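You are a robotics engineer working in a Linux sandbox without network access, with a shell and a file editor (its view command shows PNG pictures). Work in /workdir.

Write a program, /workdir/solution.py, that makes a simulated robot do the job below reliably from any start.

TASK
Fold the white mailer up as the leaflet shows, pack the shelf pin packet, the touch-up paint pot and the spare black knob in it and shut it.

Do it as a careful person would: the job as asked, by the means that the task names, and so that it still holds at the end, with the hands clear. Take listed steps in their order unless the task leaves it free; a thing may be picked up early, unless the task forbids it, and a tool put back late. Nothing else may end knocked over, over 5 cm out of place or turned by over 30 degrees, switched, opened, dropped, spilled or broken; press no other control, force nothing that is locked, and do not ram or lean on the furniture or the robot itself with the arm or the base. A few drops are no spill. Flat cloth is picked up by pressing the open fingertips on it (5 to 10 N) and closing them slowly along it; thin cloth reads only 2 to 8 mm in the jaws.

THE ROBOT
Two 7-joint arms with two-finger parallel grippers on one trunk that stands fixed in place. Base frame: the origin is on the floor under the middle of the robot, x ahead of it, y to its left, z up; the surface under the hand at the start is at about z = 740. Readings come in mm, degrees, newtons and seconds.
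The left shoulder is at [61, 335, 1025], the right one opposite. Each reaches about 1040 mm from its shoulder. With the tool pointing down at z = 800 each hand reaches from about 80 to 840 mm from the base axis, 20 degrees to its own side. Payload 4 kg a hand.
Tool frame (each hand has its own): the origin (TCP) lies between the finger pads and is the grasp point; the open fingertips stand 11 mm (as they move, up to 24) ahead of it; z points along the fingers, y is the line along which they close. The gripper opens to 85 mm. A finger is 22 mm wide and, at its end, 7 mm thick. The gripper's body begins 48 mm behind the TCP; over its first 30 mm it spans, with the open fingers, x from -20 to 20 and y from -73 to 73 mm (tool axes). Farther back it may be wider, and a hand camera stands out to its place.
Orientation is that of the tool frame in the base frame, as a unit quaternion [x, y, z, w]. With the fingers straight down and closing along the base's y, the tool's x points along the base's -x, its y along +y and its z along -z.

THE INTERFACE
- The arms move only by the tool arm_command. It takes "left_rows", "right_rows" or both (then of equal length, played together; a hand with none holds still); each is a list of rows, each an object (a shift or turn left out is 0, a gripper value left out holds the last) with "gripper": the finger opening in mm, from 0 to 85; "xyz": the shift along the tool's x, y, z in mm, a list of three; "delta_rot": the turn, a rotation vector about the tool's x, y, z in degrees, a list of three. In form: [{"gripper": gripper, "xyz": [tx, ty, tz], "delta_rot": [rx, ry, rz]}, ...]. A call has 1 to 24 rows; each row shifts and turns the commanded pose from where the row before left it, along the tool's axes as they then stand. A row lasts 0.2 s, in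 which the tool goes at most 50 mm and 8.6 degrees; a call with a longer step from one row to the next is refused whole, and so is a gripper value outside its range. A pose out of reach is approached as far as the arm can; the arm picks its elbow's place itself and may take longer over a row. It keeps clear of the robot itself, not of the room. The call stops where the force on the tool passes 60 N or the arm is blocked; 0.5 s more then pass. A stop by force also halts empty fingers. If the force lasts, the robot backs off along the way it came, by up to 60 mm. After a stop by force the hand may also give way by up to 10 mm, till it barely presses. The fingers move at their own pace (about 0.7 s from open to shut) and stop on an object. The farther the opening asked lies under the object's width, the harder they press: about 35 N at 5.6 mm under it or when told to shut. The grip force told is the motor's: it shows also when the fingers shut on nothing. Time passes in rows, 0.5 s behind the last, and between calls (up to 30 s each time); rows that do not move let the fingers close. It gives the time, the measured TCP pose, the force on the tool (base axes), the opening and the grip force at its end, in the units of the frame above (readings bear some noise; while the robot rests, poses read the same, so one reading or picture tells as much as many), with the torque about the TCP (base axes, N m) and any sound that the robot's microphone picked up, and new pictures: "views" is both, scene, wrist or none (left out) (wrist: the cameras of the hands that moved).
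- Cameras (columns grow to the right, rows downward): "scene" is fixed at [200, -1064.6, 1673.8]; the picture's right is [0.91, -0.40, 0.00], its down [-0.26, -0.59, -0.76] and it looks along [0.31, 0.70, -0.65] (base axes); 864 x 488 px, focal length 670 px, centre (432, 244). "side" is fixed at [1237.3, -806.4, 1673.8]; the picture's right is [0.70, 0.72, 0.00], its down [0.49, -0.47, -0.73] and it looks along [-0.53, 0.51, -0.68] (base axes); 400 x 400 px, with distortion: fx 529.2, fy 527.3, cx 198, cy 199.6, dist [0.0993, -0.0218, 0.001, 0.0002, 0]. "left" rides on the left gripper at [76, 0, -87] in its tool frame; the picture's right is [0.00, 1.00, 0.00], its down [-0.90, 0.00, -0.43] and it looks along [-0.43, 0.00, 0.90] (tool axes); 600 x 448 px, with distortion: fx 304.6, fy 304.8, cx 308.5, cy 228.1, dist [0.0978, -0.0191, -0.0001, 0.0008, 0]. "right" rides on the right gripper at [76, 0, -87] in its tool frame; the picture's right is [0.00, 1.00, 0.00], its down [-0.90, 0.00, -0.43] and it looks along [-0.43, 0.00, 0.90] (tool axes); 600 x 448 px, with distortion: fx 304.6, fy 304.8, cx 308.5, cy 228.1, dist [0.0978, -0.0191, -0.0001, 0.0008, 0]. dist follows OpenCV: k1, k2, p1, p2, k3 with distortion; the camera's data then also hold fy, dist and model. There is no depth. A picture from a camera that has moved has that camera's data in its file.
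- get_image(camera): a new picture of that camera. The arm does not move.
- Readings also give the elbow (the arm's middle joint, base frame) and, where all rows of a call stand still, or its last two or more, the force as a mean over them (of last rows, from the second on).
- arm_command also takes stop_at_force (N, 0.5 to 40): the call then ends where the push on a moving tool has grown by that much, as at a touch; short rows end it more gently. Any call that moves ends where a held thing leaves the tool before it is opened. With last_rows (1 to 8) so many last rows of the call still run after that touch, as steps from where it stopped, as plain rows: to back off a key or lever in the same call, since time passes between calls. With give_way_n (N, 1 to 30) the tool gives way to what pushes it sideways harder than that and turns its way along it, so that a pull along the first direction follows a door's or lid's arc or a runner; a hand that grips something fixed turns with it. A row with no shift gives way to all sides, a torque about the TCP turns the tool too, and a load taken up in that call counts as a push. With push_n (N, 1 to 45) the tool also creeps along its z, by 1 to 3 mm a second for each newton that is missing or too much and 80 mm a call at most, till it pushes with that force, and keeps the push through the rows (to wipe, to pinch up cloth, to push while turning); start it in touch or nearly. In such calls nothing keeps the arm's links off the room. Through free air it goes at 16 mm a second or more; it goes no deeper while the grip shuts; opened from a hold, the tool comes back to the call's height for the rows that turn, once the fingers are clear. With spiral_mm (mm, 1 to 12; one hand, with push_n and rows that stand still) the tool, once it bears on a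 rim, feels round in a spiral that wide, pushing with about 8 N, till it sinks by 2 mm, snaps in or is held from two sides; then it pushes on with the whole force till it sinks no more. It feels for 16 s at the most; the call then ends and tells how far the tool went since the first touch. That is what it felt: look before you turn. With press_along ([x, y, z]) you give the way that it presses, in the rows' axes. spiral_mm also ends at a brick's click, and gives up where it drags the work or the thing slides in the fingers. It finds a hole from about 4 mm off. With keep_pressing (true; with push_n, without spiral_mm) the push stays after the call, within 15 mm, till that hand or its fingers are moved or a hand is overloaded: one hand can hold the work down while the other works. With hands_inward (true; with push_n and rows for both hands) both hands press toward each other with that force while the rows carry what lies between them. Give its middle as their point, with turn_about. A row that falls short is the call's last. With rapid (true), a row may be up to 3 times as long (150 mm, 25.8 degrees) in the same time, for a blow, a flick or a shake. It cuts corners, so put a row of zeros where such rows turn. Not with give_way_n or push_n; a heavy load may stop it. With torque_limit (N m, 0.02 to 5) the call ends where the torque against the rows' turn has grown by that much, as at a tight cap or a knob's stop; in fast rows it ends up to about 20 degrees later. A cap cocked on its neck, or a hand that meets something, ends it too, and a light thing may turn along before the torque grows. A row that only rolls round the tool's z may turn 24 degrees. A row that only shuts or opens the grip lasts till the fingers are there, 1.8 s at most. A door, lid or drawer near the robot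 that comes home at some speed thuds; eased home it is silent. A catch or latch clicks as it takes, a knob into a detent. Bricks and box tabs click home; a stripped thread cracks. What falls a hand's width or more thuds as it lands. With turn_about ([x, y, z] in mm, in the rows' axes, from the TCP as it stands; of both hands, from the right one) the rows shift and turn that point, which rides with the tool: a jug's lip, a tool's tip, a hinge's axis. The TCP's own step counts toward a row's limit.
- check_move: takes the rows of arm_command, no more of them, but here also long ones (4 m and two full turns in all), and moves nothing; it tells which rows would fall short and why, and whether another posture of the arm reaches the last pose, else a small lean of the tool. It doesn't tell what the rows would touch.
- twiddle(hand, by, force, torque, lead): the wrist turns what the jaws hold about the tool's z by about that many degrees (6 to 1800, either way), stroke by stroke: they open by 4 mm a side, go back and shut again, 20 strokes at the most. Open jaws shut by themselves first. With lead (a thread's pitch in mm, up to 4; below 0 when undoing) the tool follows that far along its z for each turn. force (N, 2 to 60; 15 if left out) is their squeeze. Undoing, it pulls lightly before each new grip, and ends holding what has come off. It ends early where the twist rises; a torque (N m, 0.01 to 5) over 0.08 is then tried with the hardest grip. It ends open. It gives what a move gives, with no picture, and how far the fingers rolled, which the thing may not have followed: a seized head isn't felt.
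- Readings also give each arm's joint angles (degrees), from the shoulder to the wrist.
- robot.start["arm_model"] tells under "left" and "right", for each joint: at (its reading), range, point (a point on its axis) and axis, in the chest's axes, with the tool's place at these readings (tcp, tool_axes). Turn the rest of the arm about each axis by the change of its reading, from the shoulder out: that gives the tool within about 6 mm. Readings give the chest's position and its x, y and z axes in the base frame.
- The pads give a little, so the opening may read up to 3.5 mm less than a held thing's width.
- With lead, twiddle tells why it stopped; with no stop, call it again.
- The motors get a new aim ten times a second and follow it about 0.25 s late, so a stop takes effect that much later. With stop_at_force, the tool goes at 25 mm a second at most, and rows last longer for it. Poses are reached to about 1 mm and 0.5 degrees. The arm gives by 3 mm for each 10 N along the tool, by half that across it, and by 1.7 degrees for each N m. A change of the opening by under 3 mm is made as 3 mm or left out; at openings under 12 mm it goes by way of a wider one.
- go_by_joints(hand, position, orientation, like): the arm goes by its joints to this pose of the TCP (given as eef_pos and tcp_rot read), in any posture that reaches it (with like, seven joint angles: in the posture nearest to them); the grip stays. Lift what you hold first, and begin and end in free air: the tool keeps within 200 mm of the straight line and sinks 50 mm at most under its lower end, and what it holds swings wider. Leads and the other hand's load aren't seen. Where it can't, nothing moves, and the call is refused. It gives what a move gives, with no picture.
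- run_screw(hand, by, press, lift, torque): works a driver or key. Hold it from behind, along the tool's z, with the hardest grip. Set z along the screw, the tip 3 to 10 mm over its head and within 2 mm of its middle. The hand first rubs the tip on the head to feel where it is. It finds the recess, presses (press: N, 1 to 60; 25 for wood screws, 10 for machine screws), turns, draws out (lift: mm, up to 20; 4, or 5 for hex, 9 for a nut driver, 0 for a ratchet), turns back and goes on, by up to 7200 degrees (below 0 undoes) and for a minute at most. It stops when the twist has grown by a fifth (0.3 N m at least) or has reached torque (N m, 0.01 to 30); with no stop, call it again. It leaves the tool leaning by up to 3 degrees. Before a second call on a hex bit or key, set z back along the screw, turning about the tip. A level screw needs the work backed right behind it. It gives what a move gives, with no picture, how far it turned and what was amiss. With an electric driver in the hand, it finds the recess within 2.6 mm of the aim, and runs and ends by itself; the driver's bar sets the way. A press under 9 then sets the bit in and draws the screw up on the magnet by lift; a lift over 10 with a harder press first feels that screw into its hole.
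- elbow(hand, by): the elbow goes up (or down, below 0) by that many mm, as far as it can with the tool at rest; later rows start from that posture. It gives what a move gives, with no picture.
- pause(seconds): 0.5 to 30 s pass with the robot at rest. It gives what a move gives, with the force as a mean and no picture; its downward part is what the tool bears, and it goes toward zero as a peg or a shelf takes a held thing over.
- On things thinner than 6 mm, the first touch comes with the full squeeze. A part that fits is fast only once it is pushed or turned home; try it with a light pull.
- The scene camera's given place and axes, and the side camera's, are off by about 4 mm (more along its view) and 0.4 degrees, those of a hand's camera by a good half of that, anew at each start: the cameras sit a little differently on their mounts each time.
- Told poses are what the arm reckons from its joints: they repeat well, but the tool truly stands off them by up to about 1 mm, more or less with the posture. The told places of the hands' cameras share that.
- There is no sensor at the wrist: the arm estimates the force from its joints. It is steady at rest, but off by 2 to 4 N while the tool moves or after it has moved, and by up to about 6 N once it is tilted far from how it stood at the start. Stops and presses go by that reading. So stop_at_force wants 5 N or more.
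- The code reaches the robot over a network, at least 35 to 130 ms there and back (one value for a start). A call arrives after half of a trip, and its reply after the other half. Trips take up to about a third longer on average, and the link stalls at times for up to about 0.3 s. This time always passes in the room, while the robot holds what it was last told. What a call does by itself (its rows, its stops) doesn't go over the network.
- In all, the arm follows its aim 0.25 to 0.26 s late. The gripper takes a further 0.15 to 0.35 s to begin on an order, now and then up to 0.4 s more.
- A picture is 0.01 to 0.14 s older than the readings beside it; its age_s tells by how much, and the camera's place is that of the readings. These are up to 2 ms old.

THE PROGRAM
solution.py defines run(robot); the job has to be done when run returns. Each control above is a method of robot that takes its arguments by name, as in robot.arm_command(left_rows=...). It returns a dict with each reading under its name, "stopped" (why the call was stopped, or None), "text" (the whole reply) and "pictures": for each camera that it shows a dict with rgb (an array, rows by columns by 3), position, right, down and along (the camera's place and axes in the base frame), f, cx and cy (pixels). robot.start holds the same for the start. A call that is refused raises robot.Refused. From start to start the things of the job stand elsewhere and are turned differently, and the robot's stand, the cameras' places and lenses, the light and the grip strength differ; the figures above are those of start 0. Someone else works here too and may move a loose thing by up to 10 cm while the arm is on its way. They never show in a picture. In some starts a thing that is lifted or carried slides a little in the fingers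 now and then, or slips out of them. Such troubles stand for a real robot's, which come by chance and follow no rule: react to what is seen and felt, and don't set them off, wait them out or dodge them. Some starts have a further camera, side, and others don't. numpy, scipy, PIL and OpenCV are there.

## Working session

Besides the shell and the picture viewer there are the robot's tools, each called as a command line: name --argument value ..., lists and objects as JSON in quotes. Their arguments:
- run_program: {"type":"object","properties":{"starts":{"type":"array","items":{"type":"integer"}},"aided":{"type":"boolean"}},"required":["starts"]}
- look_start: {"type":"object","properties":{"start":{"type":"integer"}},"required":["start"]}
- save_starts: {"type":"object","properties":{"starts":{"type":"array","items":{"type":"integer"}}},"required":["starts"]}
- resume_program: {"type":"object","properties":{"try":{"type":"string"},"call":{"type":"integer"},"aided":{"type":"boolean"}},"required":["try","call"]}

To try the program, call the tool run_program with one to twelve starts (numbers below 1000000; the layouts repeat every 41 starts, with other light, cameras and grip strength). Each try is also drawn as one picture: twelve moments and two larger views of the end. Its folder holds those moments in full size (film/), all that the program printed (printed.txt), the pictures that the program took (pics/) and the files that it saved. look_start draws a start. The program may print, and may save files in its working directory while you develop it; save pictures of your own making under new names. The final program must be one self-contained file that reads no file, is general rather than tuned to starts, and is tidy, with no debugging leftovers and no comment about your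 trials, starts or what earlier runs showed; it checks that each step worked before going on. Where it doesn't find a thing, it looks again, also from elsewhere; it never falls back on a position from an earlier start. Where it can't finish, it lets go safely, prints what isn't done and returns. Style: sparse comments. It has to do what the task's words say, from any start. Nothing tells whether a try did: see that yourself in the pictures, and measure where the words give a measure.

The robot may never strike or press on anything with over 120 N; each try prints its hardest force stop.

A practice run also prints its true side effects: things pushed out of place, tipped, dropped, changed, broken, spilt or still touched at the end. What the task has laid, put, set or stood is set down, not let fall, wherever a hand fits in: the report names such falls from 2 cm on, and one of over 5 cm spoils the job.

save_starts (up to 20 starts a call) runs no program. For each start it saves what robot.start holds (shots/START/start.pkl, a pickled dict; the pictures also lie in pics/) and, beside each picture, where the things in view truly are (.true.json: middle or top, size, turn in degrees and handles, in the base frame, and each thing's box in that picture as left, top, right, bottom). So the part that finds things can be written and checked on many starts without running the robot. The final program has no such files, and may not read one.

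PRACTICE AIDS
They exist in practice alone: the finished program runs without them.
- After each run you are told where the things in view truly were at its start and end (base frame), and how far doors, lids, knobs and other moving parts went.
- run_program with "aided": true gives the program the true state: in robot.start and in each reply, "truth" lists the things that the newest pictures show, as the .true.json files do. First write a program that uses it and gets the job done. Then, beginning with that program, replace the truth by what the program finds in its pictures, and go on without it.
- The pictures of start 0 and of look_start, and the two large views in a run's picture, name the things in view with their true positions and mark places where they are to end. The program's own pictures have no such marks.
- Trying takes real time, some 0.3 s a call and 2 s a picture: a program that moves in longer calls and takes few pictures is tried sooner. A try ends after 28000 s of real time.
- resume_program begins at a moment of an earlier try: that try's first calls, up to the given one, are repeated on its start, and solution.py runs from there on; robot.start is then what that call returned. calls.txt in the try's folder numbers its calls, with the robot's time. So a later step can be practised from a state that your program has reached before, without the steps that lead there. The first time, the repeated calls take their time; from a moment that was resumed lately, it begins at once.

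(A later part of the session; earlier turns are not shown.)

```bash
cd /workdir && cat src/c_view.py src/d_mailer.py
```

```text
CAMERA = vec(76, 0, -87)
BROWN = vec(0.61, 0.47, 0.37)
OWN_HAND = np.array([(268, 250), (340, 250), (358, 322), (425, 325), (600, 430), (600, 448), (0, 448), (0, 430),
                     (185, 325), (250, 322)])


class View:
    """A wrist picture. Its pale is 1 on lit white card and 0 on the table, in shade too."""

    def __init__(self, hand, picture, arms, error):
        self.hand, self.error = hand, error
        self.position = np.array(picture['position'], float)
        self.axes = np.column_stack([picture[k] for k in ('right', 'down', 'along')]).astype(float)
        self.focal = vec(picture['f'], picture.get('fy', picture['f']))
        self.centre = vec(picture['cx'], picture['cy'])
        self.dist = np.array(picture.get('dist', [0] * 5), float)
        rgb = cv2.GaussianBlur(picture['rgb'].astype(np.float32), (0, 0), 0.7)
        self.seen = self.unhidden(rgb.shape[:2], arms)
        self.rgb = rgb * (BROWN / self.table_colour(rgb)).astype(np.float32)
        self.pale = 2.5 * self.rgb[..., 2] - 1.5 * self.rgb[..., :2].max(2)

    def table_colour(self, rgb):
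        pixels = rgb[:320, 100:-100][self.seen[:320, 100:-100] > 0]
        r, g, b = pixels.T
        brown = pixels[(r > 1.18 * g) & (g > 1.12 * b) & (b > 0.4 * r) & (r > 50)]
        if len(brown) < 500:
            return BROWN * max(np.percentile(rgb, 97), 1)
        redness = brown[:, 0] / brown[:, 1]
        return np.median(brown[redness > np.percentile(redness, 85) - 0.08], 0)

    def unhidden(self, size, arms):
        mask = np.ones(size, np.uint8)
        apart = np.sign(OWN_HAND[:, :1] - 304) * (1.2, 0) * max(arms.width(self.hand) - SHUT, 0)
        cv2.fillPoly(mask, [(OWN_HAND + apart).astype(np.int32)], 0)
        other = OTHER[self.hand]
        joints = [arms.where(other, vec(x, 0, z)) for x, z in ((0, 15), (0, -45), (25, -130), (0, -310))]
        joints.append(arms.now[other + '_elbow'])
        steps = np.linspace(0, 4, 50)
        balls = np.column_stack([np.interp(steps, range(5), c) for c in np.array(joints).T])
        depths = (balls - self.position) @ self.axes[:, 2]
        for uv, depth, radius in zip(self.project(balls), depths, np.interp(steps, range(5), [25, 80, 95, 65, 70])):
            if depth > radius:
                cv2.circle(mask, tuple(int(c) for c in uv), int(self.focal[0] * radius / depth), 0, -1)
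        return mask

    def project(self, points, error=None):
        error = self.error[self.hand] if error is None else error
        local = ((np.asarray(points, float) - self.position) @ self.axes - error[:3]) @ turn(error[3:], 1)
        x, y = np.moveaxis(local[..., :2] / np.maximum(local[..., 2:], 1), -1, 0)
        k1, k2, p1, p2, k3 = self.dist
        r2 = np.minimum(x * x + y * y, 2.5)
        k = 1 + r2 * (k1 + r2 * (k2 + r2 * k3))
        x, y = np.clip(x, -3, 3), np.clip(y, -3, 3)
        bent = [x * k + 2 * p1 * x * y + p2 * (r2 + 2 * x * x), y * k + p1 * (r2 + 2 * y * y) + 2 * p2 * x * y]
        return self.centre + self.focal * np.stack(bent, -1)

    def read(self, image, uv):
        uv = np.asarray(uv, np.float32)
        shaped = uv if uv.ndim == 3 else uv[None]
        out = cv2.remap(image.astype(np.float32), shaped[..., 0], shaped[..., 1], cv2.INTER_LINEAR)
        return out if uv.ndim == 3 else out[0]

    def card(self):
        """From -1 on the table to 1 on card, and 0 where the robot is in the way."""
        return np.clip(self.pale / 0.2 - 1.6, -1, 1) * self.seen

    def cover(self, solids):
        """The pixels that these convex solids hide."""
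        mask = np.zeros_like(self.seen)
        for corners in solids:
            cv2.fillConvexPoly(mask, cv2.convexHull(np.round(self.project(corners) * 16).astype(np.int32)), 1, shift=4)
        return mask

    def edges(self, image, uv, normals, reach):
        """For each point, how far along its normal the image falls most steeply, and by how much."""
        steps = np.arange(-reach - 2, reach + 2.1, 0.5)
        line = uv[:, None] + normals[:, None] * steps[:, None]
        profile = self.read(image, line)
        fall = profile[:, :-4] - profile[:, 4:]
        steps, row = steps[2:-2], np.arange(len(uv))
        best = np.argmax((fall * (1 - 0.4 * (steps / reach) ** 2))[:, 2:-2], 1) + 2
        near = best[:, None] + np.arange(-2, 3)
        weight = np.maximum(fall[row[:, None], near] - 0.5 * fall[row, best][:, None], 1e-9)
        clear = self.read(self.seen, line).min(1) > 0.99
        return (steps[near] * weight).sum(1) / weight.sum(1), fall[row, best] * clear


def whole(*half):
    return list(half) + [(-x, y) for x, y in half[::-1]]


def die_cut():
    """Each panel of the flat mailer: its parent, a point of its crease, the way it points from there, its outline."""
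    cut = {'base': (None, (0, 0), (0, 1), whole((88.3, -56.5), (88.3, 56.5))),
           'front': ('base', (0, -56.5), (0, -1), whole((85, -115), (85, -56.5))),
           'back': ('base', (0, 56.5), (0, 1), whole((85, 56.5), (85, 115))),
           'lid': ('back', (0, 115.6), (0, 1), whole((77, 115), (77, 225.2))),
           'tuck': ('lid', (0, 225.2), (0, 1), whole((73, 225.2), (73, 256), (70, 267), (62, 275), (51, 278)))}
    for side in (1, -1):
        def add(name, parent, crease, *outline):
            cut[name] = (parent, (side * crease, 0), (side, 0), [(side * x, y) for x, y in outline])

        add(('outer', side), 'base', 88.3, (88.3, -57.5), (147.4, -57.5), (147.4, 57.5), (88.3, 57.5))
        add(('top', side), ('outer', side), 147.4, (147.4, -53.5), (154.1, -53.5), (154.1, 53.5), (147.4, 53.5))
        add(('inner', side), ('top', side), 154.1, (154.1, -53), (211, -50.5), (211, 50.5), (154.1, 53))
        add(('wing', side), 'lid', 77, (77, 116), (92, 121), (104, 131), (116, 146), (127, 164), (127, 201), (77, 218))
        for end, wall in ((-1, 'front'), (1, 'back')):
            add(('ear', side, end), wall, 85,
                *[(x, end * y) for x, y in ((85, 59), (137, 59), (137, 97), (112, 111), (85, 112.5))])
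    return {name: (parent, vec(*crease, 1.5), np.cross(vec(*way, 0), UP), np.array([(x, y, 1.5) for x, y in outline]))
            for name, (parent, crease, way, outline) in cut.items()}


PANELS = die_cut()
SIDE_WALL = ('outer', 'top', 'inner')


def rim(corners, spacing=6):
    """Points along an outline, clear of its corners, with the outline's direction at each."""
    points, ways = [], []
    for a, b in zip(corners, np.roll(corners, -1, 0)):
        length = np.linalg.norm(b - a)
        n = int(length / spacing)
        points += [a + (b - a) * (k + 1) / (n + 1) for k in range(n)]
        ways += [(b - a) / length] * n
    return np.array(points), np.array(ways)


RIMS = {name: rim(panel[3]) for name, panel in PANELS.items()}


def panel_poses(frame, folds):
    poses = {None: (frame.axes, frame.origin)}
    for name, (parent, crease, axis, _) in PANELS.items():
        R, t = poses[parent]
        if folds.get(name):
            bend = turn(axis, folds[name])
            R, t = R @ bend, t + R @ (crease - bend @ crease)
        poses[name] = R, t
    return poses


def slabs(frame, folds):
    poses = panel_poses(frame, folds)
    return [np.vstack([panel[3] + 1.5 * UP, panel[3] - 1.5 * UP]) @ poses[name][0].T + poses[name][1]
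            for name, panel in PANELS.items()]


def silhouette(view, frame, folds):
    """Points of the card that bound its picture: by panel, with their pixels and outward normals."""
    poses, cover = panel_poses(frame, folds), view.cover(slabs(frame, folds))
    points, pixels, normals = {}, [], []
    for name, (middle, ways) in RIMS.items():
        R, t = poses[name]
        faces = [view.project((middle + z * UP) @ R.T + t) for z in (1.5, -1.5)]
        along = view.project((middle + 1.5 * UP + ways) @ R.T + t) - faces[0]
        normal = along[:, ::-1] * (1, -1) / np.linalg.norm(along, axis=1, keepdims=True)
        centre = (faces[0] + faces[1]) / 2
        ahead, behind = (view.read(cover, centre + d * normal) for d in (3, -3))
        normal *= np.where(ahead > behind, -1, 1)[:, None]
        upper = ((faces[0] - faces[1]) * normal).sum(1) > 0
        keep = (abs(ahead - behind) > 0.95) & (view.read(cover, centre + 5 * normal) < 0.05)
        points[name] = (middle + np.where(upper, 1.5, -1.5)[:, None] * UP)[keep]
        pixels.append(np.where(upper[:, None], *faces)[keep])
        normals.append(normal[keep])
    return points, np.vstack(pixels), np.vstack(normals)


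def fit_mailer(views, frame, folds, calibrate=False):
    """Fits the outline to edges in the views. Returns the frame, the folds and the share of the outline met."""
    loose = [name for name in folds if folds[name] and name[0] not in SIDE_WALL]
    error = views[0].error
    hands = sorted({view.hand for view in views})
    prior = [vec(*frame.origin[:2], frame.yaw), [folds[name] for name in loose], np.zeros(len(hands))]
    spread = [(50, 50, 20), [4] * len(loose), [0.7] * len(hands)]
    if calibrate:
        prior.append(np.zeros(6 * len(hands)))
        spread.append((1.5, 1.5, 2, 0.2, 0.2, 0.2) * len(hands))
    cuts, prior, spread = np.cumsum([len(p) for p in prior[:3]]), np.concatenate(prior), np.concatenate(spread)

    def unpack(p):
        place, angles, glare, errors = np.split(p, cuts)
        errors = dict(zip(hands, errors.reshape(-1, 6))) if calibrate else error
        angles = {**folds, **dict(zip(loose, angles))}
        return Frame(*place[:2], TABLE, place[2]), angles, dict(zip(hands, glare)), errors

    def misses(p, marks):
        place, angles, glare, errors = unpack(p)
        poses, out = panel_poses(place, angles), []
        for view, points, pixels, normals, good in marks:
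            world = np.vstack([q @ poses[name][0].T + poses[name][1] for name, q in points.items()])
            out.append((((view.project(world, errors[view.hand]) - pixels) * normals).sum(1) + glare[view.hand])[good])
        return np.concatenate(out)

    def softened(p, marks, scale):
        miss = misses(p, marks)
        return np.concatenate([np.sign(miss) * scale * np.sqrt(np.log1p((miss / scale) ** 2)), (p - prior) / spread])

    p = prior
    for reach in (9, 6, 4, 3):
        place, angles, _, errors = unpack(p)
        error.update(errors)
        marks, total = [], 0
        for view in views:
            points, pixels, normals = silhouette(view, place, angles)
            if len(pixels):
                shift, fall = view.edges(view.pale, pixels, normals, reach)
                marks.append((view, points, pixels + shift[:, None] * normals, normals, fall > 0.12))
                total += np.count_nonzero(fall)
        if sum(mark[4].sum() for mark in marks) < 25:
            return frame, folds, 0
        p = optimize.least_squares(softened, p, x_scale=np.minimum(spread, 2), args=(marks, reach / 4), max_nfev=15).x
    place, angles, _, errors = unpack(p)
    error.update(errors)
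    return place, angles, np.count_nonzero(abs(misses(p, marks)) < 1.5) / total


def search_mailer(views, folds, around, radius, yaws):
    """The frame near a place whose silhouette matches the views best."""
    cell, half = 4, 110
    steps = np.arange(-half - radius // cell, half + radius // cell + 1) * cell
    x, y = np.meshgrid(steps, steps)
    table = np.stack([x, y, 0 * x], -1) + around
    maps = [view.read(view.card(), view.project(table)) for view in views]
    best = (-np.inf, None)
    for yaw in yaws:
        solids, score = slabs(Frame(*around, yaw), folds), 0
        for view, seen in zip(views, maps):
            shape = np.zeros((2 * half + 1,) * 2, np.uint8)
            for corners in solids:
                rays = corners - view.position
                cast = view.position + rays * ((around[2] - view.position[2]) / rays[:, 2:]) - around
                cv2.fillConvexPoly(shape, cv2.convexHull(np.round(cast[:, :2] / cell + half).astype(np.int32)), 1)
            ring = cv2.dilate(shape, np.ones((9, 9), np.uint8)) - shape
            weights = shape / shape.sum() - ring / ring.sum()
            score = score + cv2.matchTemplate(seen, weights.astype(np.float32), cv2.TM_CCORR)
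        _, top, _, (i, j) = cv2.minMaxLoc(score)
        if top > best[0]:
            best = (top, Frame(*table[j + half, i + half], yaw))
    return best[1]


def gauge(views, frame, folds, name):
    """The fold of one panel that matches the views best; where it cannot be seen, the one expected."""
    cards = [view.card() for view in views]

    def score(angle):
        solids = slabs(frame, {**folds, name: angle})
        return sum((card * view.cover(solids)).sum() for view, card in zip(views, cards)) - abs(angle - folds[name])

    return max([folds[name], *range(0, 112, 4)], key=score)
```

```bash
cd /workdir && cat src/e_things.py src/f_route.py dev.py solution.py L M R pv.py
```

```text
PACKET, POT, KNOB = 'shelf pin packet', 'paint pot', 'black knob'


def rings(*levels):
    return np.array([radius * heading(a) + z * UP for radius, z in levels for a in range(0, 360, 20)])


SOLIDS = {PACKET: np.array([(x, y, z) for x in (-26, 26) for y in (-18, 18) for z in (0, 20)], float),
          POT: rings((17, 0), (18, 30)), KNOB: rings((10, 0), (15, 17), (15, 25))}
RADIUS = {PACKET: 30, POT: 18, KNOB: 15}


def likeness(view, name, hidden):
    """From -1 to 1: yellow for the packet, colourless for the other two."""
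    r, g, b = np.moveaxis(view.rgb, -1, 0)
    if name == PACKET:
        like = np.minimum((g - 1.27 * b) / (g + 0.1) / 0.1 - 2, (r - 0.75 * g) / 0.05)
    else:
        like = 3 - (np.maximum(r, g) - b) / (r + b + 0.15) / 0.035
    return np.clip(like, -1, 1) * view.seen * (1 - hidden)


def match_thing(views, likes, name, frame):
    """Slides the thing to where it covers most of its colour. Returns its frame and how well it fits, up to 1."""
    def tally(place, margin=0):
        solid = Frame(*place[:2], TABLE, place[2]).out(SOLIDS[name])
        covers = [view.cover([solid]) for view in views]
        if margin:
            covers = [cv2.dilate(c, np.ones((margin, margin), np.uint8)) - c for c in covers]
        return sum(cv2.mean(like, c)[0] * cv2.countNonZero(c) for like, c in zip(likes, covers)), covers

    place = vec(*frame.origin[:2], frame.yaw)
    ways = np.diag([1, 1, 3])[:3 if name == PACKET else 2]
    if name == PACKET:
        place = max((vec(*place[:2], yaw) for yaw in range(0, 180, 15)), key=lambda p: tally(p)[0])
    best = tally(place)[0]
    for step in (4, 4, 2, 2, 1, 1, 0.5):
        for trial in np.vstack([ways, -ways]) * step:
            score = tally(place + trial)[0]
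            if score > best:
                best, place = score, place + trial
    means = []
    for margin in (0, 9):
        score, covers = tally(place, margin)
        means.append(score / max(sum(cv2.mean(abs(like), c)[0] * cv2.countNonZero(c) for like, c in zip(likes, covers)), 150))
    return Frame(*place[:2], TABLE, place[2]), (means[0] - means[1]) / 2


def find_things(views, names, mailer, table):
    """The frames of those of the named things that the views show on the table."""
    hidden = [cv2.dilate(view.cover(mailer), np.ones((5, 5), np.uint8)) for view in views]
    found = {}
    for kind in ([n for n in names if n == PACKET], [n for n in names if n != PACKET]):
        if not kind:
            continue
        likes = [likeness(view, kind[0], h) for view, h in zip(views, hidden)]
        seen = sum(view.read(like, view.project(table.cells + 18 * UP)) for view, like in zip(views, likes))
        size = RADIUS[kind[-1]] / table.cell
        score = cv2.GaussianBlur(seen, (0, 0), 0.5 * size) - cv2.GaussianBlur(seen, (0, 0), 1.4 * size)
        score *= (table.inside > 0) & (table.cloth > 0) & (table.standing > 0)
        fits = []
        for k in range(len(kind) + 3):
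            _, top, _, (i, j) = cv2.minMaxLoc(score)
            cv2.circle(score, (i, j), int(1.8 * size), 0, -1)
            if top > 0.25:
                fits += [(*match_thing(views, likes, name, Frame(*table.cells[j, i], 0)), name) for name in kind]
        for frame, quality, name in sorted(fits, key=lambda fit: -fit[1]):
            apart = all(np.linalg.norm(frame.origin - other.origin) > 25 for other in found.values())
            if quality > 0.55 and apart and name not in found:
                found[name] = frame
    return found


class Table:
    """Distance maps of the table top: inward from its rim, and outward from cloth and from what stands on it."""
    cell = 4

    def __init__(self, views, mailer):
        y, x = np.meshgrid(np.arange(-760, 480, self.cell), np.arange(200, 1000, self.cell))
        self.cells = np.stack([x, y, 0 * x + TABLE], -1).astype(float)
        brown, green, card, seen = np.zeros((4, *x.shape))
        for view in views:
            r, g, b = np.moveaxis(view.rgb + 0.01, -1, 0)
            uv = view.project(self.cells)
            bare = view.seen * (1 - view.cover(mailer))
            brown += view.read(bare * (abs(r / g - 1.31) < 0.08) * (abs(g / b - 1.28) < 0.12) * (r > 0.3), uv)
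            green += view.read(bare * (g > 1.12 * r) * (g > b), uv)
            card += view.read(view.seen - bare, uv)
            seen += view.read(bare, uv)
        top = self.hull(ndimage.binary_opening(brown > np.maximum(0.5, 0.4 * seen), iterations=3))
        cloth = self.hull(ndimage.binary_opening(ndimage.binary_closing(green > 0.5, iterations=2), iterations=3))
        self.inside = -self.distance(top)
        self.near = np.percentile([x[column, 0].min() for column in top.T if column.any()], 30)
        beyond = (self.inside < 0) & (x > self.near + 330)
        taken = (self.inside > 0) & (brown < 0.5) & (card < 0.5) & (x > self.near + 330) | beyond
        self.cloth = self.distance(cloth)
        self.standing = self.distance(ndimage.binary_opening(taken & ~cloth, iterations=9))

    @staticmethod
    def hull(mask):
        parts, count = ndimage.label(mask)
        sizes = np.bincount(parts.ravel())
        points = np.argwhere(mask & (sizes[parts] > 250))[:, ::-1]
        out = np.zeros(mask.shape, np.uint8)
        if len(points):
            cv2.fillConvexPoly(out, cv2.convexHull(points.astype(np.int32)), 1)
        return out > 0

    def distance(self, mask):
        if not mask.any():
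            return np.full(mask.shape, 1000.0)
        return self.cell * (ndimage.distance_transform_edt(~mask) - ndimage.distance_transform_edt(mask))

    def at(self, field, points):
        index = (np.asarray(points)[..., :2] - self.cells[0, 0, :2]) / self.cell
        return ndimage.map_coordinates(field, np.moveaxis(index, -1, 0), order=1, mode='nearest')


def patch(x0, x1, y0, y1):
    return np.array([(x, y, 0) for x in (x0, x1) for y in (y0, y1)], float)


class Router:
    """Finds ways for the mailer over the table that keep it off the things, the leaflet and the cloth."""

    def __init__(self, table, things, folds):
        self.table = table
        self.solid = np.clip(20 - table.standing, 0, 30)
        for name, frame in things.items():
            self.solid += np.clip(RADIUS[name] + 16 - np.linalg.norm(table.cells - frame.origin, axis=2), 0, None)
        self.cloth = np.clip(-table.cloth, 0, None) * 0.02
        self.void = np.clip(25 - table.inside, 0, 40) * 0.3
        self.shape = [slab for slab in slabs(Frame(0, 0, 0, 0), folds) if slab[:, 2].min() < 35]

    def load(self, field, shapes, yaw):
        """For each place of the mailer, how much of the field these shapes cover."""
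        half = 90
        kernel = np.zeros((2 * half + 1,) * 2, np.float32)
        for corners in shapes:
            cells = (corners @ turn(UP, yaw).T)[:, 1::-1] / self.table.cell + half
            cv2.fillConvexPoly(kernel, cv2.convexHull(np.round(cells).astype(np.int32)), 1)
        return cv2.filter2D(field.astype(np.float32), -1, kernel, borderType=cv2.BORDER_REPLICATE)

    def passing(self, yaw):
        return self.load(self.solid + self.cloth, self.shape, yaw) + self.load(self.void, [PANELS['base'][3]], yaw)

    def ending(self, yaw, xs, ys, zones):
        """xs and ys: least, best and most. zones: patches the hands need, with weights for things and cloth."""
        cells = self.table.cells
        arm = np.linalg.norm((cells + 85 * EY - SHOULDER['left'])[..., :2], axis=2)
        cost = 2 * self.passing(yaw) + 0.5 * np.clip(arm - (REACH - 20), 0, None) ** 2
        for values, (least, best, most) in zip(np.moveaxis(cells, -1, 0), (xs, ys)):
            cost += 0.002 * (values - best) ** 2 + 0.5 * (values - np.clip(values, least, most)) ** 2
        for zone, solid, cloth in zones:
            cost += self.load(solid * self.solid + cloth * np.clip(8 - self.table.cloth, 0, 20), [zone], yaw)
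        return cost

    def gain(self, start, yaw, *wishes):
        """How much better the best place is than the present one."""
        return self.table.at(self.ending(start.yaw, *wishes), start.origin[None])[0] - self.ending(yaw, *wishes).min()

    def way(self, start, yaw, *wishes):
        swing, best = wrap(yaw - start.yaw), (np.inf, None)
        stride = 0.015 * (np.arange(-8, 9) * self.table.cell) ** 2
        ending = self.ending(yaw, *wishes)
        for swing in [swing] + [swing - 360 * np.sign(swing)] * bool(abs(swing) > 110):
            yaws = start.yaw + swing * np.r_[[0] * 4, np.linspace(0, 1, math.ceil(abs(swing) / 10) + 1), [1] * 4]
            ahead = [ending]
            for a in yaws[-2::-1]:
                least = ndimage.grey_erosion(ahead[0], structure=-stride[:, None])
                ahead.insert(0, ndimage.grey_erosion(least, structure=-stride[None]) + 0.5 * self.passing(a))
            place, frames = start.origin, []
            for a, costs in zip(yaws, ahead):
                costs = costs + 0.015 * np.sum((self.table.cells - place) ** 2, 2)
                place = self.table.cells[np.unravel_index(costs.argmin(), costs.shape)]
                frames.append(Frame(*place, a))
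            total = self.table.at(ahead[0], start.origin[None])[0] + abs(swing)
            if total < best[0]:
                best = (total, frames)
        return best[1]
import glob,pickle
for f in sorted(glob.glob('/workdir/src/[a-z]_*.py')): exec(compile(open(f).read(),f,'exec'),globals())
np.set_printoptions(suppress=True,linewidth=200,precision=1)
_log=[]
def print(*a):
    if not _log: _log.append(open('log.txt','w'))
    _log[0].write(' '.join(str(x) for x in a)+'\n'); _log[0].flush()
SKIP=('time:','left_','right_','chest ','left joints','right joints','stops so far','truth')
import traceback
def caller(): return '/'.join([f.name for f in traceback.extract_stack() if '/src/' in f.filename and f.name not in('go','move','note','<lambda>')][-2:])
class Spy:
    def __init__(s,r): s._r=r; s.start=r.start; s.Refused=r.Refused; s.n=0; s.T={}
    def __getattr__(s,k):
        f=getattr(s._r,k)
        def g(*a,**kw):
            r=f(*a,**kw); s.n+=1
            if k=='get_image':
                t=r.get('truth'); t=t['things'] if isinstance(t,dict) else t
                for x in t or []: s.T[x['name']]=x
            elif k!='check_move':
                ex=[l[:130].replace('the held thing left the tool; the commanded pose is now the measured one','left tool').replace(' hand out of reach, approached as far as the arm can',' REACH') for l in r['text'].split('\n') if l and not l.startswith(SKIP)]
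                if ex and not (kw.get('stop_at_force') and r['stopped']) and not(len(ex)==1 and 'left tool' in ex[0]): print('   note #%d'%s.n,caller(),ex)
            return r
        return g
SHORT={'right':'R','left':'L','front':'f','back':'b','ear':'e','outer':'o','inner':'i','wall':'w','top':'t','lid':'lid','wing':'wing','tuck':'tuck','flap':''}
def state(T): return ' '.join(f"{''.join(SHORT[w] for w in n.split()[2:])}={t['now']:.0f}" for n,t in sorted(T.items()) if 'now' in t and abs(t['now'])>1.5)
def truth(robot,cams=('scene','side'),tag=''):
    for c in cams:
        try: robot.get_image(camera=c)
        except robot.Refused: continue
    m=robot.T.get('white mailer',{}); print('#%d'%robot.n,tag,'box',m.get('centre'),m.get('yaw'),m.get('tilt') or '',state(robot.T))
def show(A,B,tag='',point=TIP,j=False):
    print('   ',tag,*[f"{h[0]} {B.into(A.where(h,point))} F{A.force(h)@B.axes} w{A.width(h):.0f}"+(f" j{np.round(A.now[h+'_joint angles']).astype(int)}" if j else '') for h in HANDS])
_move=Arms.move
def _m(self,ways,*a,**k):
    r=_move(self,ways,*a,**k)
    for h in ways:
        e=self.where(h)-self.told(h); F=np.linalg.norm(self.force(h))
        if np.linalg.norm(e)>4.5 and F<5 or F>32: print('   lag #%d'%self.robot.n,caller(),h,e,round(F),np.round(self.now[h+'_joint angles']).astype(int))
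    return r
Arms.move=_m
_fit=fit_mailer; LAST={}
def fit_mailer(*a,**k):
    r=_fit(*a,**k); LAST['share']=r[2]; return r
def nm(k): return k if isinstance(k,str) else k[0][0]+''.join('-+'[int(v>0)] for v in k[1:])
def dump(self):
    pickle.dump({k:v for k,v in self.__dict__.items() if k not in('robot','arms')},open('state_%03d.pkl'%self.robot.n,'wb'))
def restore(J,f): J.__dict__.update(pickle.load(open(f,'rb')))
def report(self,tag,panels=()):
    m=self.robot.T.get('white mailer'); B=self.box
    print('#%d'%self.robot.n,tag,f"{B.origin[0]:.0f},{B.origin[1]:.0f},{wrap(B.yaw):.0f} q{LAST['share']:.2f}",*[f'{nm(k)}={self.folds[k]:.0f}' for k in panels],
          *(['| err',vec(*(B.origin[:2]-m['centre'][:2]),wrap(B.yaw-m['yaw'])),state(self.robot.T)] if m else []))
    dump(self)
_read=Bench.read_mailer
def _r(self,views,panels=(),*a,**k):
    if self.robot.n: pickle.dump((views,self.box,self.folds,panels,dict(self.robot.T)),open('read_%03d.pkl'%self.robot.n,'wb')) if KEEP else 0
    r=_read(self,views,panels,*a,**k); report(self,caller().split('/')[0]+('' if r else ' NOT FOUND'),panels); return r
Bench.read_mailer=_r; KEEP=0
_sv=Bench.survey
def _s(self):
    _sv(self); report(self,'survey near %d'%self.table.near); print('   ',{n:f.origin[:2].round() for n,f in self.things.items()})
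Bench.survey=_s
import sys; sys.path.insert(0,'/workdir')
from dev import *
from dev import print
def run(robot):
    robot=Spy(robot); J=Fold(robot)
    try:
        J.settle_arms(); J.survey(); J.front_wall(); J.back_wall(); J.side('right'); J.side('left'); J.wing('right'); J.wing('left')
    except Exception: print(traceback.format_exc()[-900:])
#!/bin/bash
cat $(ls -d /workdir/runs/* | tail -${1:-1} | head -1)/log.txt
#!/usr/bin/env python
import sys,glob,os
from PIL import Image,ImageDraw
a=sys.argv[1:]; cols=3; sc=0.6; crop=None
while a and a[0].startswith('-') and a[0][1].isalpha():
    if a[0]=='-c': cols=int(a[1])
    if a[0]=='-s': sc=float(a[1])
    if a[0]=='-b': crop=tuple(map(int,a[1].split(',')))
    a=a[2:]
fs=[]
for p in a: fs+=sorted(glob.glob(p))
ims=[Image.open(f).convert('RGB') for f in fs]
if crop: ims=[i.crop(crop) for i in ims]
ims=[i.resize((int(i.width*sc),int(i.height*sc)),Image.LANCZOS) for i in ims]
w=max(i.width for i in ims);h=max(i.height for i in ims)
M=Image.new('RGB',(w*min(cols,len(ims)),h*((len(ims)+cols-1)//cols)))
for k,(i,f) in enumerate(zip(ims,fs)):
    ImageDraw.Draw(i).text((2,2),f.replace('runs/','').replace('pics/','')[:-4],fill=(255,0,0)); M.paste(i,(k%cols*w,k//cols*h))
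M.save('/workdir/tmp/m.png'); print(len(ims),M.size)
#!/bin/sh
cd /workdir; PYTHONPATH=/workdir:$PYTHONPATH exec python "$@"
import sys; sys.path.insert(0,'/workdir')
import dev
from dev import *
import builtins; print=builtins.print
import pickle,glob
from PIL import Image
class FA(Arms):
    def __init__(s,now): s.now=now
def load(d):
    err={h:np.zeros(6) for h in HANDS}; V=[];T={}
    for h,r,now in pickle.load(open(d+'/views.pkl','rb')):
        V.append(View(h,r['pictures'][h],FA(now),err))
        t=r.get('truth'); t=t['things'] if isinstance(t,dict) else t
        for x in t or []: T[x['name']]=x
    return V,T,err
def save(ims,cols,name='tmp/m.png'):
    ims=[np.clip(i*255,0,255).astype(np.uint8) if i.dtype!=np.uint8 else i for i in ims]
    ims=[np.dstack([i]*3) if i.ndim==2 else i for i in ims]
    h=max(i.shape[0] for i in ims); w=max(i.shape[1] for i in ims)
    M=np.zeros((h*((len(ims)+cols-1)//cols),w*min(cols,len(ims)),3),np.uint8)
    for k,i in enumerate(ims): M[k//cols*h:k//cols*h+i.shape[0],k%cols*w:k%cols*w+i.shape[1]]=i
    Image.fromarray(M).save(name)
```

```bash
cd /workdir && cat tmp/old_fold.py | sed -n '1,400p' | grep -n "def " ; ls runs | tail -20
```

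```text
3:def sole(att):
9:def fingertip(opening):
14:def turned(att, *turns):
26:    def __init__(self, robot):
30:    def go(self, hand, *spots, **options):
33:    def lift(self, hand, by=50):
37:    def hold_down(self, hand, x, y, att, deep=9):
42:    def scoop(self, hand, x, edge):
47:        def att(yaw, roll, lean):
50:        def at(outward, z, dx=23.75):
61:    def wall_spot(self, out, x, angle, radius, lean):
67:    def wall_grip(self, side, box=None, back=0, roll=0, grip=None):
74:    def flap_spot(self, hinge, angle, clear=0):
85:    def roll_spot(self, side, at, lean, grip=SHUT):
90:    def push_wall(self, hand, out, x, angles, radius, leans, step=10):
94:    def front_wall(self):
107:    def back_wall(self):
123:    def take_front_wall(self, hand):
129:    def slide_box(self, hand, to):
136:    def fold_flap(self, hand, hinge, most):
146:    def ear(self, hand, end):
149:    def side_wall(self, hand, holder):
152:        def at(place, lean, grip=SHUT):
155:        def rising(a, grip):
158:        def rolling(a, grip):
180:    def let_go(self, hand):
185:    def lid_grip(self, side, back=0, grip=None):
190:    def wing(self, hand, holder):
200:    def on_tuck(self, lid, tuck, along, off=0):
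205:    def turn_by_lid(self, to):
206:        def at(box, z=158, grip=None):
219:    def backstop(self, push):
226:    def crease_tuck(self):
227:        def at(lid, tuck, along=14, grip=None):
240:    def tuck_in(self):
245:        def at(lid, tuck, along, clear=0):
035_start2
036_start2
037_start0
038_start0
039_start0
040_start0
040_start13
040_start15
040_start21
040_start22
040_start28
040_start3
040_start8
041_start0
042_start0
043_start0
044_start0
045_start0
046_start0
047_start0
```

```bash
cd /workdir && sed -n '40,125p;196,275p' tmp/old_fold.py; cat runs/047_start0/log.txt
```

```text
        self.go(hand, S([x, y, z - deep], att), step=6)

    def scoop(self, hand, x, edge):
        """One finger lifts the edge by friction, the other steps under it. The camera faces the lid."""
        S, out = self.box.spot, np.sign(edge)
        first, second = vec(-11 * out, 23.75, 22.5), vec(-11 * out, -23.75, 22.5)

        def att(yaw, roll, lean):
            return turned(aim(90 - out * yaw), (EY, -roll), (EX, -out * lean))

        def at(outward, z, dx=23.75):
            return [x + dx, edge + out * outward, z]

        level = att(5, 0, 0)
        self.go(hand, S(at(10, 80), level, first, 40), S(at(10, 12), level, first))
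        self.go(hand, S(at(10, -1.5), level, first), S(at(-6, -1.5), level, first), S(at(-7, 15), level, first),
                S(at(-8, 32), level, first), S(at(-8, 32), att(5, 12, 0), first), S(at(-7, 32), att(5, 12, 45), first),
                S(at(-5, 32), att(-8, 12, 45), first), S(at(-14, 18, -23.75), att(-8, 0, 45), second),
                S(at(-14, 18, -23.75), att(0, 0, 45), second), step=4, swing=5)
        self.go(hand, *[S(at(-14, 18, 0), att(0, 0, 45), vec(-11 * out, 0, 24), SHUT)] * 4)

    def wall_spot(self, out, x, angle, radius, lean):
        """The fingertip's upper edge on the outer face of the front (-1) or back (1) wall."""
        return self.box.spot([x, out * (56.5 + radius * cosd(angle) + 1.5 * sind(angle)),
                              1.5 + radius * sind(angle) - 1.5 * cosd(angle)],
                             aim(90, 90 * out, lean), vec(-11 * out, 0, 24))

    def wall_grip(self, side, box=None, back=0, roll=0, grip=None):
        """Hand astride the front wall, leaning to its own side; roll raises the other side of the blank."""
        rolled, pivot = turn(EY, side * roll), vec(side * 150, 0, 0)
        att = turned(aim(90 + 90 * side, 90 - 90 * side, 35), (EY, side * roll))
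        at = vec(side * (42 + back * sind(35)), -56.5, 32.5 + back * cosd(35))
        return (box or self.box).spot(pivot + rolled @ (at - pivot), att, TIP, grip)

    def flap_spot(self, hinge, angle, clear=0):
        """Fingertip on the outer face of an ear or wing folded by angle about its upright hinge."""
        side, end = np.sign(hinge[:2])
        along = vec(side * cosd(angle), -end * sind(angle), 0)
        normal = vec(side * sind(angle), end * cosd(angle), 0)
        bearing = 90 - 90 * side + side * end * np.interp(angle, [30, 150], [20, -20])
        att = aim(bearing, bearing, 42)
        R = matrix(att)
        reach = 11 * abs(R[:, 0] @ normal) + 9.5 * abs(R[:, 1] @ normal)
        return self.box.spot(hinge + 34 * along + (1.5 + reach + clear) * normal, att, grip=SHUT)

    def roll_spot(self, side, at, lean, grip=SHUT):
        """The tip of the inner finger at (outward, height), the fingers closing across the side wall."""
        point = vec(0, side * (grip / 2 + 3.75), fingertip(grip))
        return self.box.spot([side * at[0], 0, at[1]], aim(270, 90 - 90 * side, lean), point, grip)

    def push_wall(self, hand, out, x, angles, radius, leans, step=10):
        leans = np.interp(angles, [90, 140], leans)
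        return self.go(hand, *[self.wall_spot(out, x, a, radius, l) for a, l in zip(angles, leans)], step=step)

    def front_wall(self):
        S = self.box.spot
        self.arms.move({'left': [S([30, -135, 150], aim(90), grip=40)], 'right': [S([30, 170, 150], aim(90), grip=SHUT)]})
        self.hold_down('right', 30, 170, aim(90))
        self.scoop('left', 30, -114.8)
        self.lift('right')
        self.hold_down('right', -30, 10, aim(90, 90, 25), 11)
        self.push_wall('left', -1, 30, np.linspace(25, 151, 17), 49, (45, 30))
        self.arms.wait(9)
        self.note('front')
        self.push_wall('left', -1, 30, np.linspace(142, 55, 9), 49, (45, 30), step=15)
        self.arms.move({h: [self.arms.shifted(h, UP * 15), self.arms.shifted(h, UP * 110)] for h in HANDS}, step=15)

    def back_wall(self):
        S, aside = self.box.spot, aim(90, 0, 38)
        self.arms.move({'right': [S([20, 290, 120], aim(90), grip=40)]})
        self.hold_down('left', 20, -15, aside, 13)
        self.scoop('right', 20, 278)
        self.lift('left', 20)
        self.hold_down('left', 140, 0, aside, 15)
        self.push_wall('right', 1, 20, np.linspace(10, 100, 19), 205, (45, 45), step=20)
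        self.push_wall('right', 1, 20, np.linspace(95, 68, 6), 205, (52, 52), step=20)
        self.push_wall('right', 1, 50, np.linspace(68, 158, 13), 80, (52, 32), step=14)
        self.arms.wait(20)
        self.note('back')
        self.push_wall('right', 1, 50, np.linspace(150, 60, 10), 80, (52, 32), step=20)
        self.go('right', self.wall_spot(1, 50, 40, 170, 40))
        self.lift('left', 120)

    def take_front_wall(self, hand):
        side = SIDE[hand]
        self.go(hand, self.wall_grip(side, back=130, grip=30), self.wall_grip(side, back=40))
        self.fold_flap(hand, vec(-side * 77, 57.5, 128), 165)
        self.go(holder, self.lid_grip(side, grip=30))
        self.go(holder, self.lid_grip(side, 90), self.lid_grip(side, 150), step=20)

    def on_tuck(self, lid, tuck, along, off=0):
        """Y and Z of a point on the tuck flap; lid is the lid's angle from upright."""
        return (56.5 - 109.6 * sind(lid) - along * sind(lid + tuck) + off * cosd(lid + tuck),
                60.6 + 109.6 * cosd(lid) + along * cosd(lid + tuck) + off * sind(lid + tuck))

    def turn_by_lid(self, to):
        def at(box, z=158, grip=None):
            return box.spot([0, 57.5, z], aim(180), TIP, grip)

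        self.go('right', at(self.box, 270, 50), at(self.box, 240))
        self.go('right', at(self.box), step=15)
        self.go('right', at(self.box, grip=0))
        swing = wrap(to.yaw - self.box.yaw)
        self.go('right', *[at(Frame(*to.origin, self.box.yaw + swing * t)) for t in np.linspace(0, 1, 10)],
                step=15, swing=5, carrying=True)
        self.box = to
        self.go('right', at(to, grip=24))
        self.go('right', at(to, 250), step=20)

    def backstop(self, push):
        """The open right hand stands against the back wall, which squares the box up."""
        S, att, point = self.box.spot, aim(90, 90, 42), vec(-11, 0, fingertip(76))
        self.go('right', S([0, 190, 240], att, point, 76), S([0, 85, 42], att, point))
        self.go('right', S([0, 58 - push, 42], att, point), step=8)
        self.box = Frame(*self.box.out([0, -push, 0]), self.box.yaw)

    def crease_tuck(self):
        def at(lid, tuck, along=14, grip=None):
            return self.box.spot([0, *self.on_tuck(lid, tuck, along)], aim(180, 270, lid + tuck), TIP, grip)

        self.go('left', at(0, 0, 90, 50))
        self.go('left', at(0, 0), step=10)
        self.go('left', at(0, 0, grip=0))
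        self.go('left', *[at(0, t) for t in np.linspace(0, 80, 17)], carrying=True)
        self.arms.wait(7)
        self.note('creased')
        self.go('left', at(0, 62), at(0, 44), carrying=True)
        self.go('left', at(0, 44, grip=30))
        self.go('left', at(0, 44, 90), step=15)

    def tuck_in(self):
        S, opening, hand = self.box.spot, 58, 'left'
        att = aim(180, 270, 6)
        point = vec(0, -opening / 2, fingertip(opening))

        def at(lid, tuck, along, clear=0):
            heel = max(0, 7.5 * cosd(lid + tuck - 6))
            y, z = self.on_tuck(lid, tuck, along, 1.5 + heel + clear)
            return S([0, y + np.interp(tuck, [50, 110], [0, 8]), z], att, point, opening)

        self.go(hand, at(0, 44, 100), at(0, 20, 75), at(0, 44, 46, 20))
        for way in ((0, 44, 46), (15, 48, 46), (30, 52, 46), (42, 56, 46), (52, 60, 46)), ((52, 75, 42), (53, 95, 39),), ((55, 103, 38), (57, 110, 37)), ((62, 109, 34),), ((69, 107, 28),), ((75, 103, 22),):
            self.go(hand, *[at(*w) for w in way], step=6)
            self.note(way[-1])
        self.go(hand, S([0, -50, 63], att, point), S([0, -57, 63], att, point), step=3)
        self.note('in')
        self.lift(hand, 40)
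        self.note('free')
        self.go(hand, S([0, -40, 110], aim(180), grip=SHUT))
        self.go(hand, S([0, -40, 57], aim(180)), step=5)
        self.arms.wait(3)
        self.note('pressed')
        self.lift(hand, 100)
#15 survey near 380 521,-255,-112 q0.98 | err [ 0.3  0.1 -0.4] 
    {'shelf pin packet': array([544.,  25.]), 'paint pot': array([624.,  34.]), 'black knob': array([469.,  -1.])}
   lag #19 lay_out/drag left [-1.9 -0.  -8.6] 2 [  31   62  -14   61    3   36 -127]
   lag #19 lay_out/drag right [-6.7  4.3 -7.8] 1 [-38  44 -33 119  -4  15 -72]
   lag #20 lay_out/travel left [ 1.3 -0.2 -6.1] 1 [-17  19 -48  93   6  69 -31]
   lag #21 look/travel right [-1.7  1.9 -7.1] 1 [-57   9 -69 110  12  48 -11]
#23 lay_out 523,-202,-156 q0.98 | err [ 0.5  0.7 -0. ] 
   lag #24 drag/travel left [-1.5  0.3 -7.5] 2 [  30   54  -13   80    2   25 -128]
   lag #24 drag/travel right [ -5.4   4.8 -11.1] 1 [-45  50 -31 101  -1  32 -65]
#33 lay_out 556,-186,179 q0.97 | err [0.7 0.9 0.2] 
#54 front_wall 559,-207,180 q0.97 front=0 | err [ 1.5  1.2 -0.1] 
Traceback (most recent call last):
  File "solution.py", line 7, in run
    J.settle_arms(); J.survey(); J.front_wall(); J.back_wall(); J.side('right'); J.side('left'); J.wing('right'); J.wing('left')
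                                                 ~~~~~~~~~~~^^
  File "/workdir/src/h_fold.py", line 119, in back_wall
    self.take_front_wall('left')
    ~~~~~~~~~~~~~~~~~~~~^^^^^^^^
  File "/workdir/src/h_fold.py", line 157, in take_front_wall
    self.pinch(hand, self.wall_grip(hand, self.box))
    ~~~~~~~~~~^^^^^^^^^^^^^^^^^^^^^^^^^^^^^^^^^^^^^^
  File "/workdir/src/h_fold.py", line 151, in pinch
    raise Failed('the card is not between the fingers')
dev.Failed: the card is not between the fingers
```

View /workdir/start0/pics/000_scene.png

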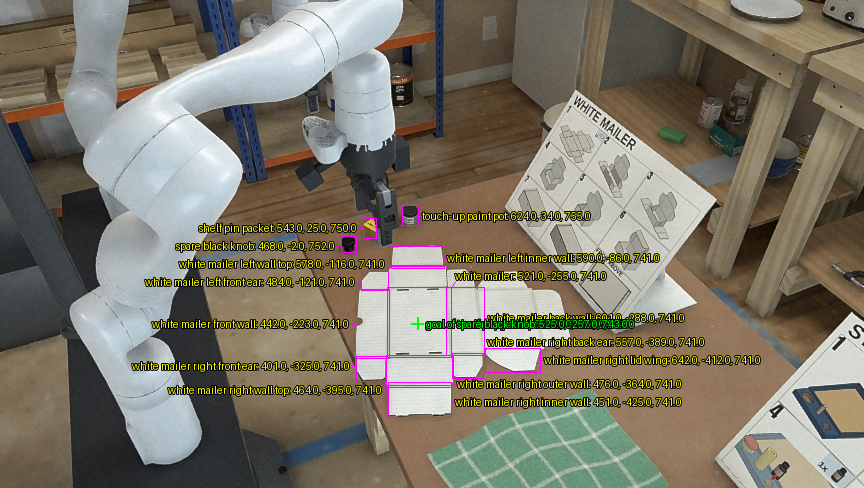

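```bash
cd /workdir && ls runs | head -40 | tr '\n' ' '; ls runs/010* ; cat runs/044_start0/log.txt; cat runs/045_start0/log.txt; cat runs/046_start0/log.txt
```

```text
003_start0 004_start5 005_start5 006_start5 007_start5 008_start5 009_start5 010_start5 011_start5 012_start5 013_start5 014_start5 015_start5 016_start5 017_start5 018_start2 019_start2 020_start2 021_start2 022_start2 023_start2 024_start2 025_start2 026_start2 027_start2 028_start2 029_start2 030_start2 031_start2 032_start2 033_start2 034_start2 035_start2 036_start2 037_start0 038_start0 039_start0 040_start0 040_start13 040_start15 calls.txt
film
film.png
log.txt
pics
printed.txt
solution.py
scooped [  53.4 -101.1   20. ] [   5.9 -101.1   20.1] [ 2.9  2.2 -0.1] holder [ 26.4 171.4   2.5] [ 2.2  3.5 14.8] wall [  1.5 -81.8  27. ] bw=4 fw=2 lid=4
up15 [  53.2 -101.4   18.8] [   5.7 -101.3   18.9] [ 2.5  2.8 -1. ] holder [ 29.8 170.5   8.9] [ 0.  -0.5  1.5] wall [  0.1 -76.6  21. ] bw=3 fw=2 lid=3
up [  54.1 -101.9   18.5] [   6.6 -101.8   18.6] [ 2.   2.9 -1.1] holder [ 30.3 170.4  59.4] [0.6 0.4 1.6] wall [  1.2 -75.7  20. ] bw=3 fw=2 lid=3
held [  54.1 -102.7   18.2] [   6.6 -102.8   18.1] [ 2.3  0.6 -1.7] holder [-31.    9.5   7. ] [ 4.3  0.7 20.7] wall [ -0.7 -74.5  11. ] fw=18
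(120, 24, 6, 10, 4) got -14.0 of -50.0 shift [-15.2  37.7] err [  5.  -19.5] [5.  8.8] [-3.  -1.5  3.9] [ 1.5 -2.4  5.2]
(120, 24, 12, 10, 4) got 20.0 of 50.0 shift [-5.  19.5] err [31.4  3.1] [11.3 24.8] [2.7 0.7 9.8] [-7.3 -5.9 20.5]
(120, 24, 18, 10, 4) got -20.0 of -50.0 shift [-31.4  -3.1] err [14.  -4.5] [20.9 27. ] [-6.  -1.  17.2] [12.4 -2.9 23.2]
(90, 24, 12, 10, 4) got 17.0 of 50.0 shift [-14.    4.5] err [30.8  2.6] [14.2 26.3] [ 5.8  1.5 13.2] [-9.2 -3.5 24.4]
(120, 24, 12, 4, 4) got -19.0 of -50.0 shift [-30.8  -2.6] err [19.3 -6.2] [14.1 19.1] [-4.6 -0.9 12.3] [ 6.8 -2.  13.5]
(120, 24, 12, 25, 4) got 15.0 of 50.0 shift [-19.3   6.2] err [42.4  5.2] [11.9 22.1] [ 1.4 -1.6 10.6] [-7.2 -4.7 22.4]
(90, 24, 12, 10, 0) got -14.0 of -50.0 shift [-42.4  -5.2] err [27.2 -4.4] [14.8 19.5] [-4.8 -1.4 13.5] [ 9.5 -2.7 19.5]
(90, 10, 12, 10, 4) got 12.0 of 50.0 shift [-27.2   4.4] err [37.6  3.1] [11.5 22.1] [ 6.4  1.4 12.2] [-8.4 -3.3 24.4]
(90, 35, 12, 10, 4) got -20.0 of -50.0 shift [-37.6  -3.1] err [15.4 -3.8] [16.2 20.6] [-4.8 -1.8 13.6] [ 8.2 -2.9 24.7]
(90, 24, 12, 10, 20) got 15.0 of 50.0 shift [-15.4   3.8] err [30.3  2. ] [14.8 22.7] [ 8.2  2.  11.7] [-8.5 -5.2 21.8]
(0, -45) (0, 145) got 0.0 of 0.0 [-10.  38.] slip [-5.  9.] [-10.  38.] slip [-5.  9.] [-1.9 -3.9  6. ] [ 2.5 -3.6 10. ]
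(76, -46) (66, 112) got -18.0 of -26.0 [19.7 40.4] slip [9.1 6.4] [-51.4  44.6] slip [-12.5  11.2] [-2.1 -0.1  9. ] [ 4.7 -7.6 12.2]
(72, -100) (-66, 112) got 19.0 of 27.0 [-45.8 -36.8] slip [-19.8 -20.5] [51.5 30.2] slip [5.6 4. ] [-0.3 -2.1  7.9] [-3.2 -5.  12.5]
(110, -82) (102, 175) got -17.0 of -27.0 [35.9 38.7] slip [14.8 12.8] [-83.8  48.6] slip [-28.9  23.1] [-3.4  0.8 10.3] [ 2.1 -6.9 11.3]
(76, -46) (-66, 112) got 16.0 of 25.0 [-22.5 -35.7] slip [-15.9 -22. ] [43.2 28.7] slip [4.4 4.4] [0.3 2.1 7.7] [-0.9 -5.6 11.5]
(-72, -100) (66, 112) got -17.0 of -26.0 [ 29.7 -46.6] slip [ 10.1 -24.1] [-57.4  26.6] slip [-16.2   5.7] [-1.2 -0.3  8. ] [ 3.2 -3.5 10.3]
(110, -82) (-110, 82) got -28.0 of -39.0 [82.4 26.5] slip [20.  8.] [-86.4 -44.5] slip [-32.  -0.] [-3.7 -2.2  9.1] [4.2 2.  9.4]
   lag #57  left [4.7 1.2 4.9] 5 [  28   48  -14  100    9   10 -135]
(76, -46) (-76, 46) got 8.0 of 19.0 [-31.6 -10.4] slip [-21.2 -10.4] [19.6 18.4] slip [7.2 8.4] [1.2 0.3 4.6] [-2.6 -4.7 10.7]
(110, -82) (110, 82) got 23.0 of 41.0 [-77.5 -66.3] slip [-42.1 -13.9] [ 35.4 -87.2] slip [  9.3 -13. ] [-0.6  2.6  5.5] [-3.8  3.2 17. ]
```

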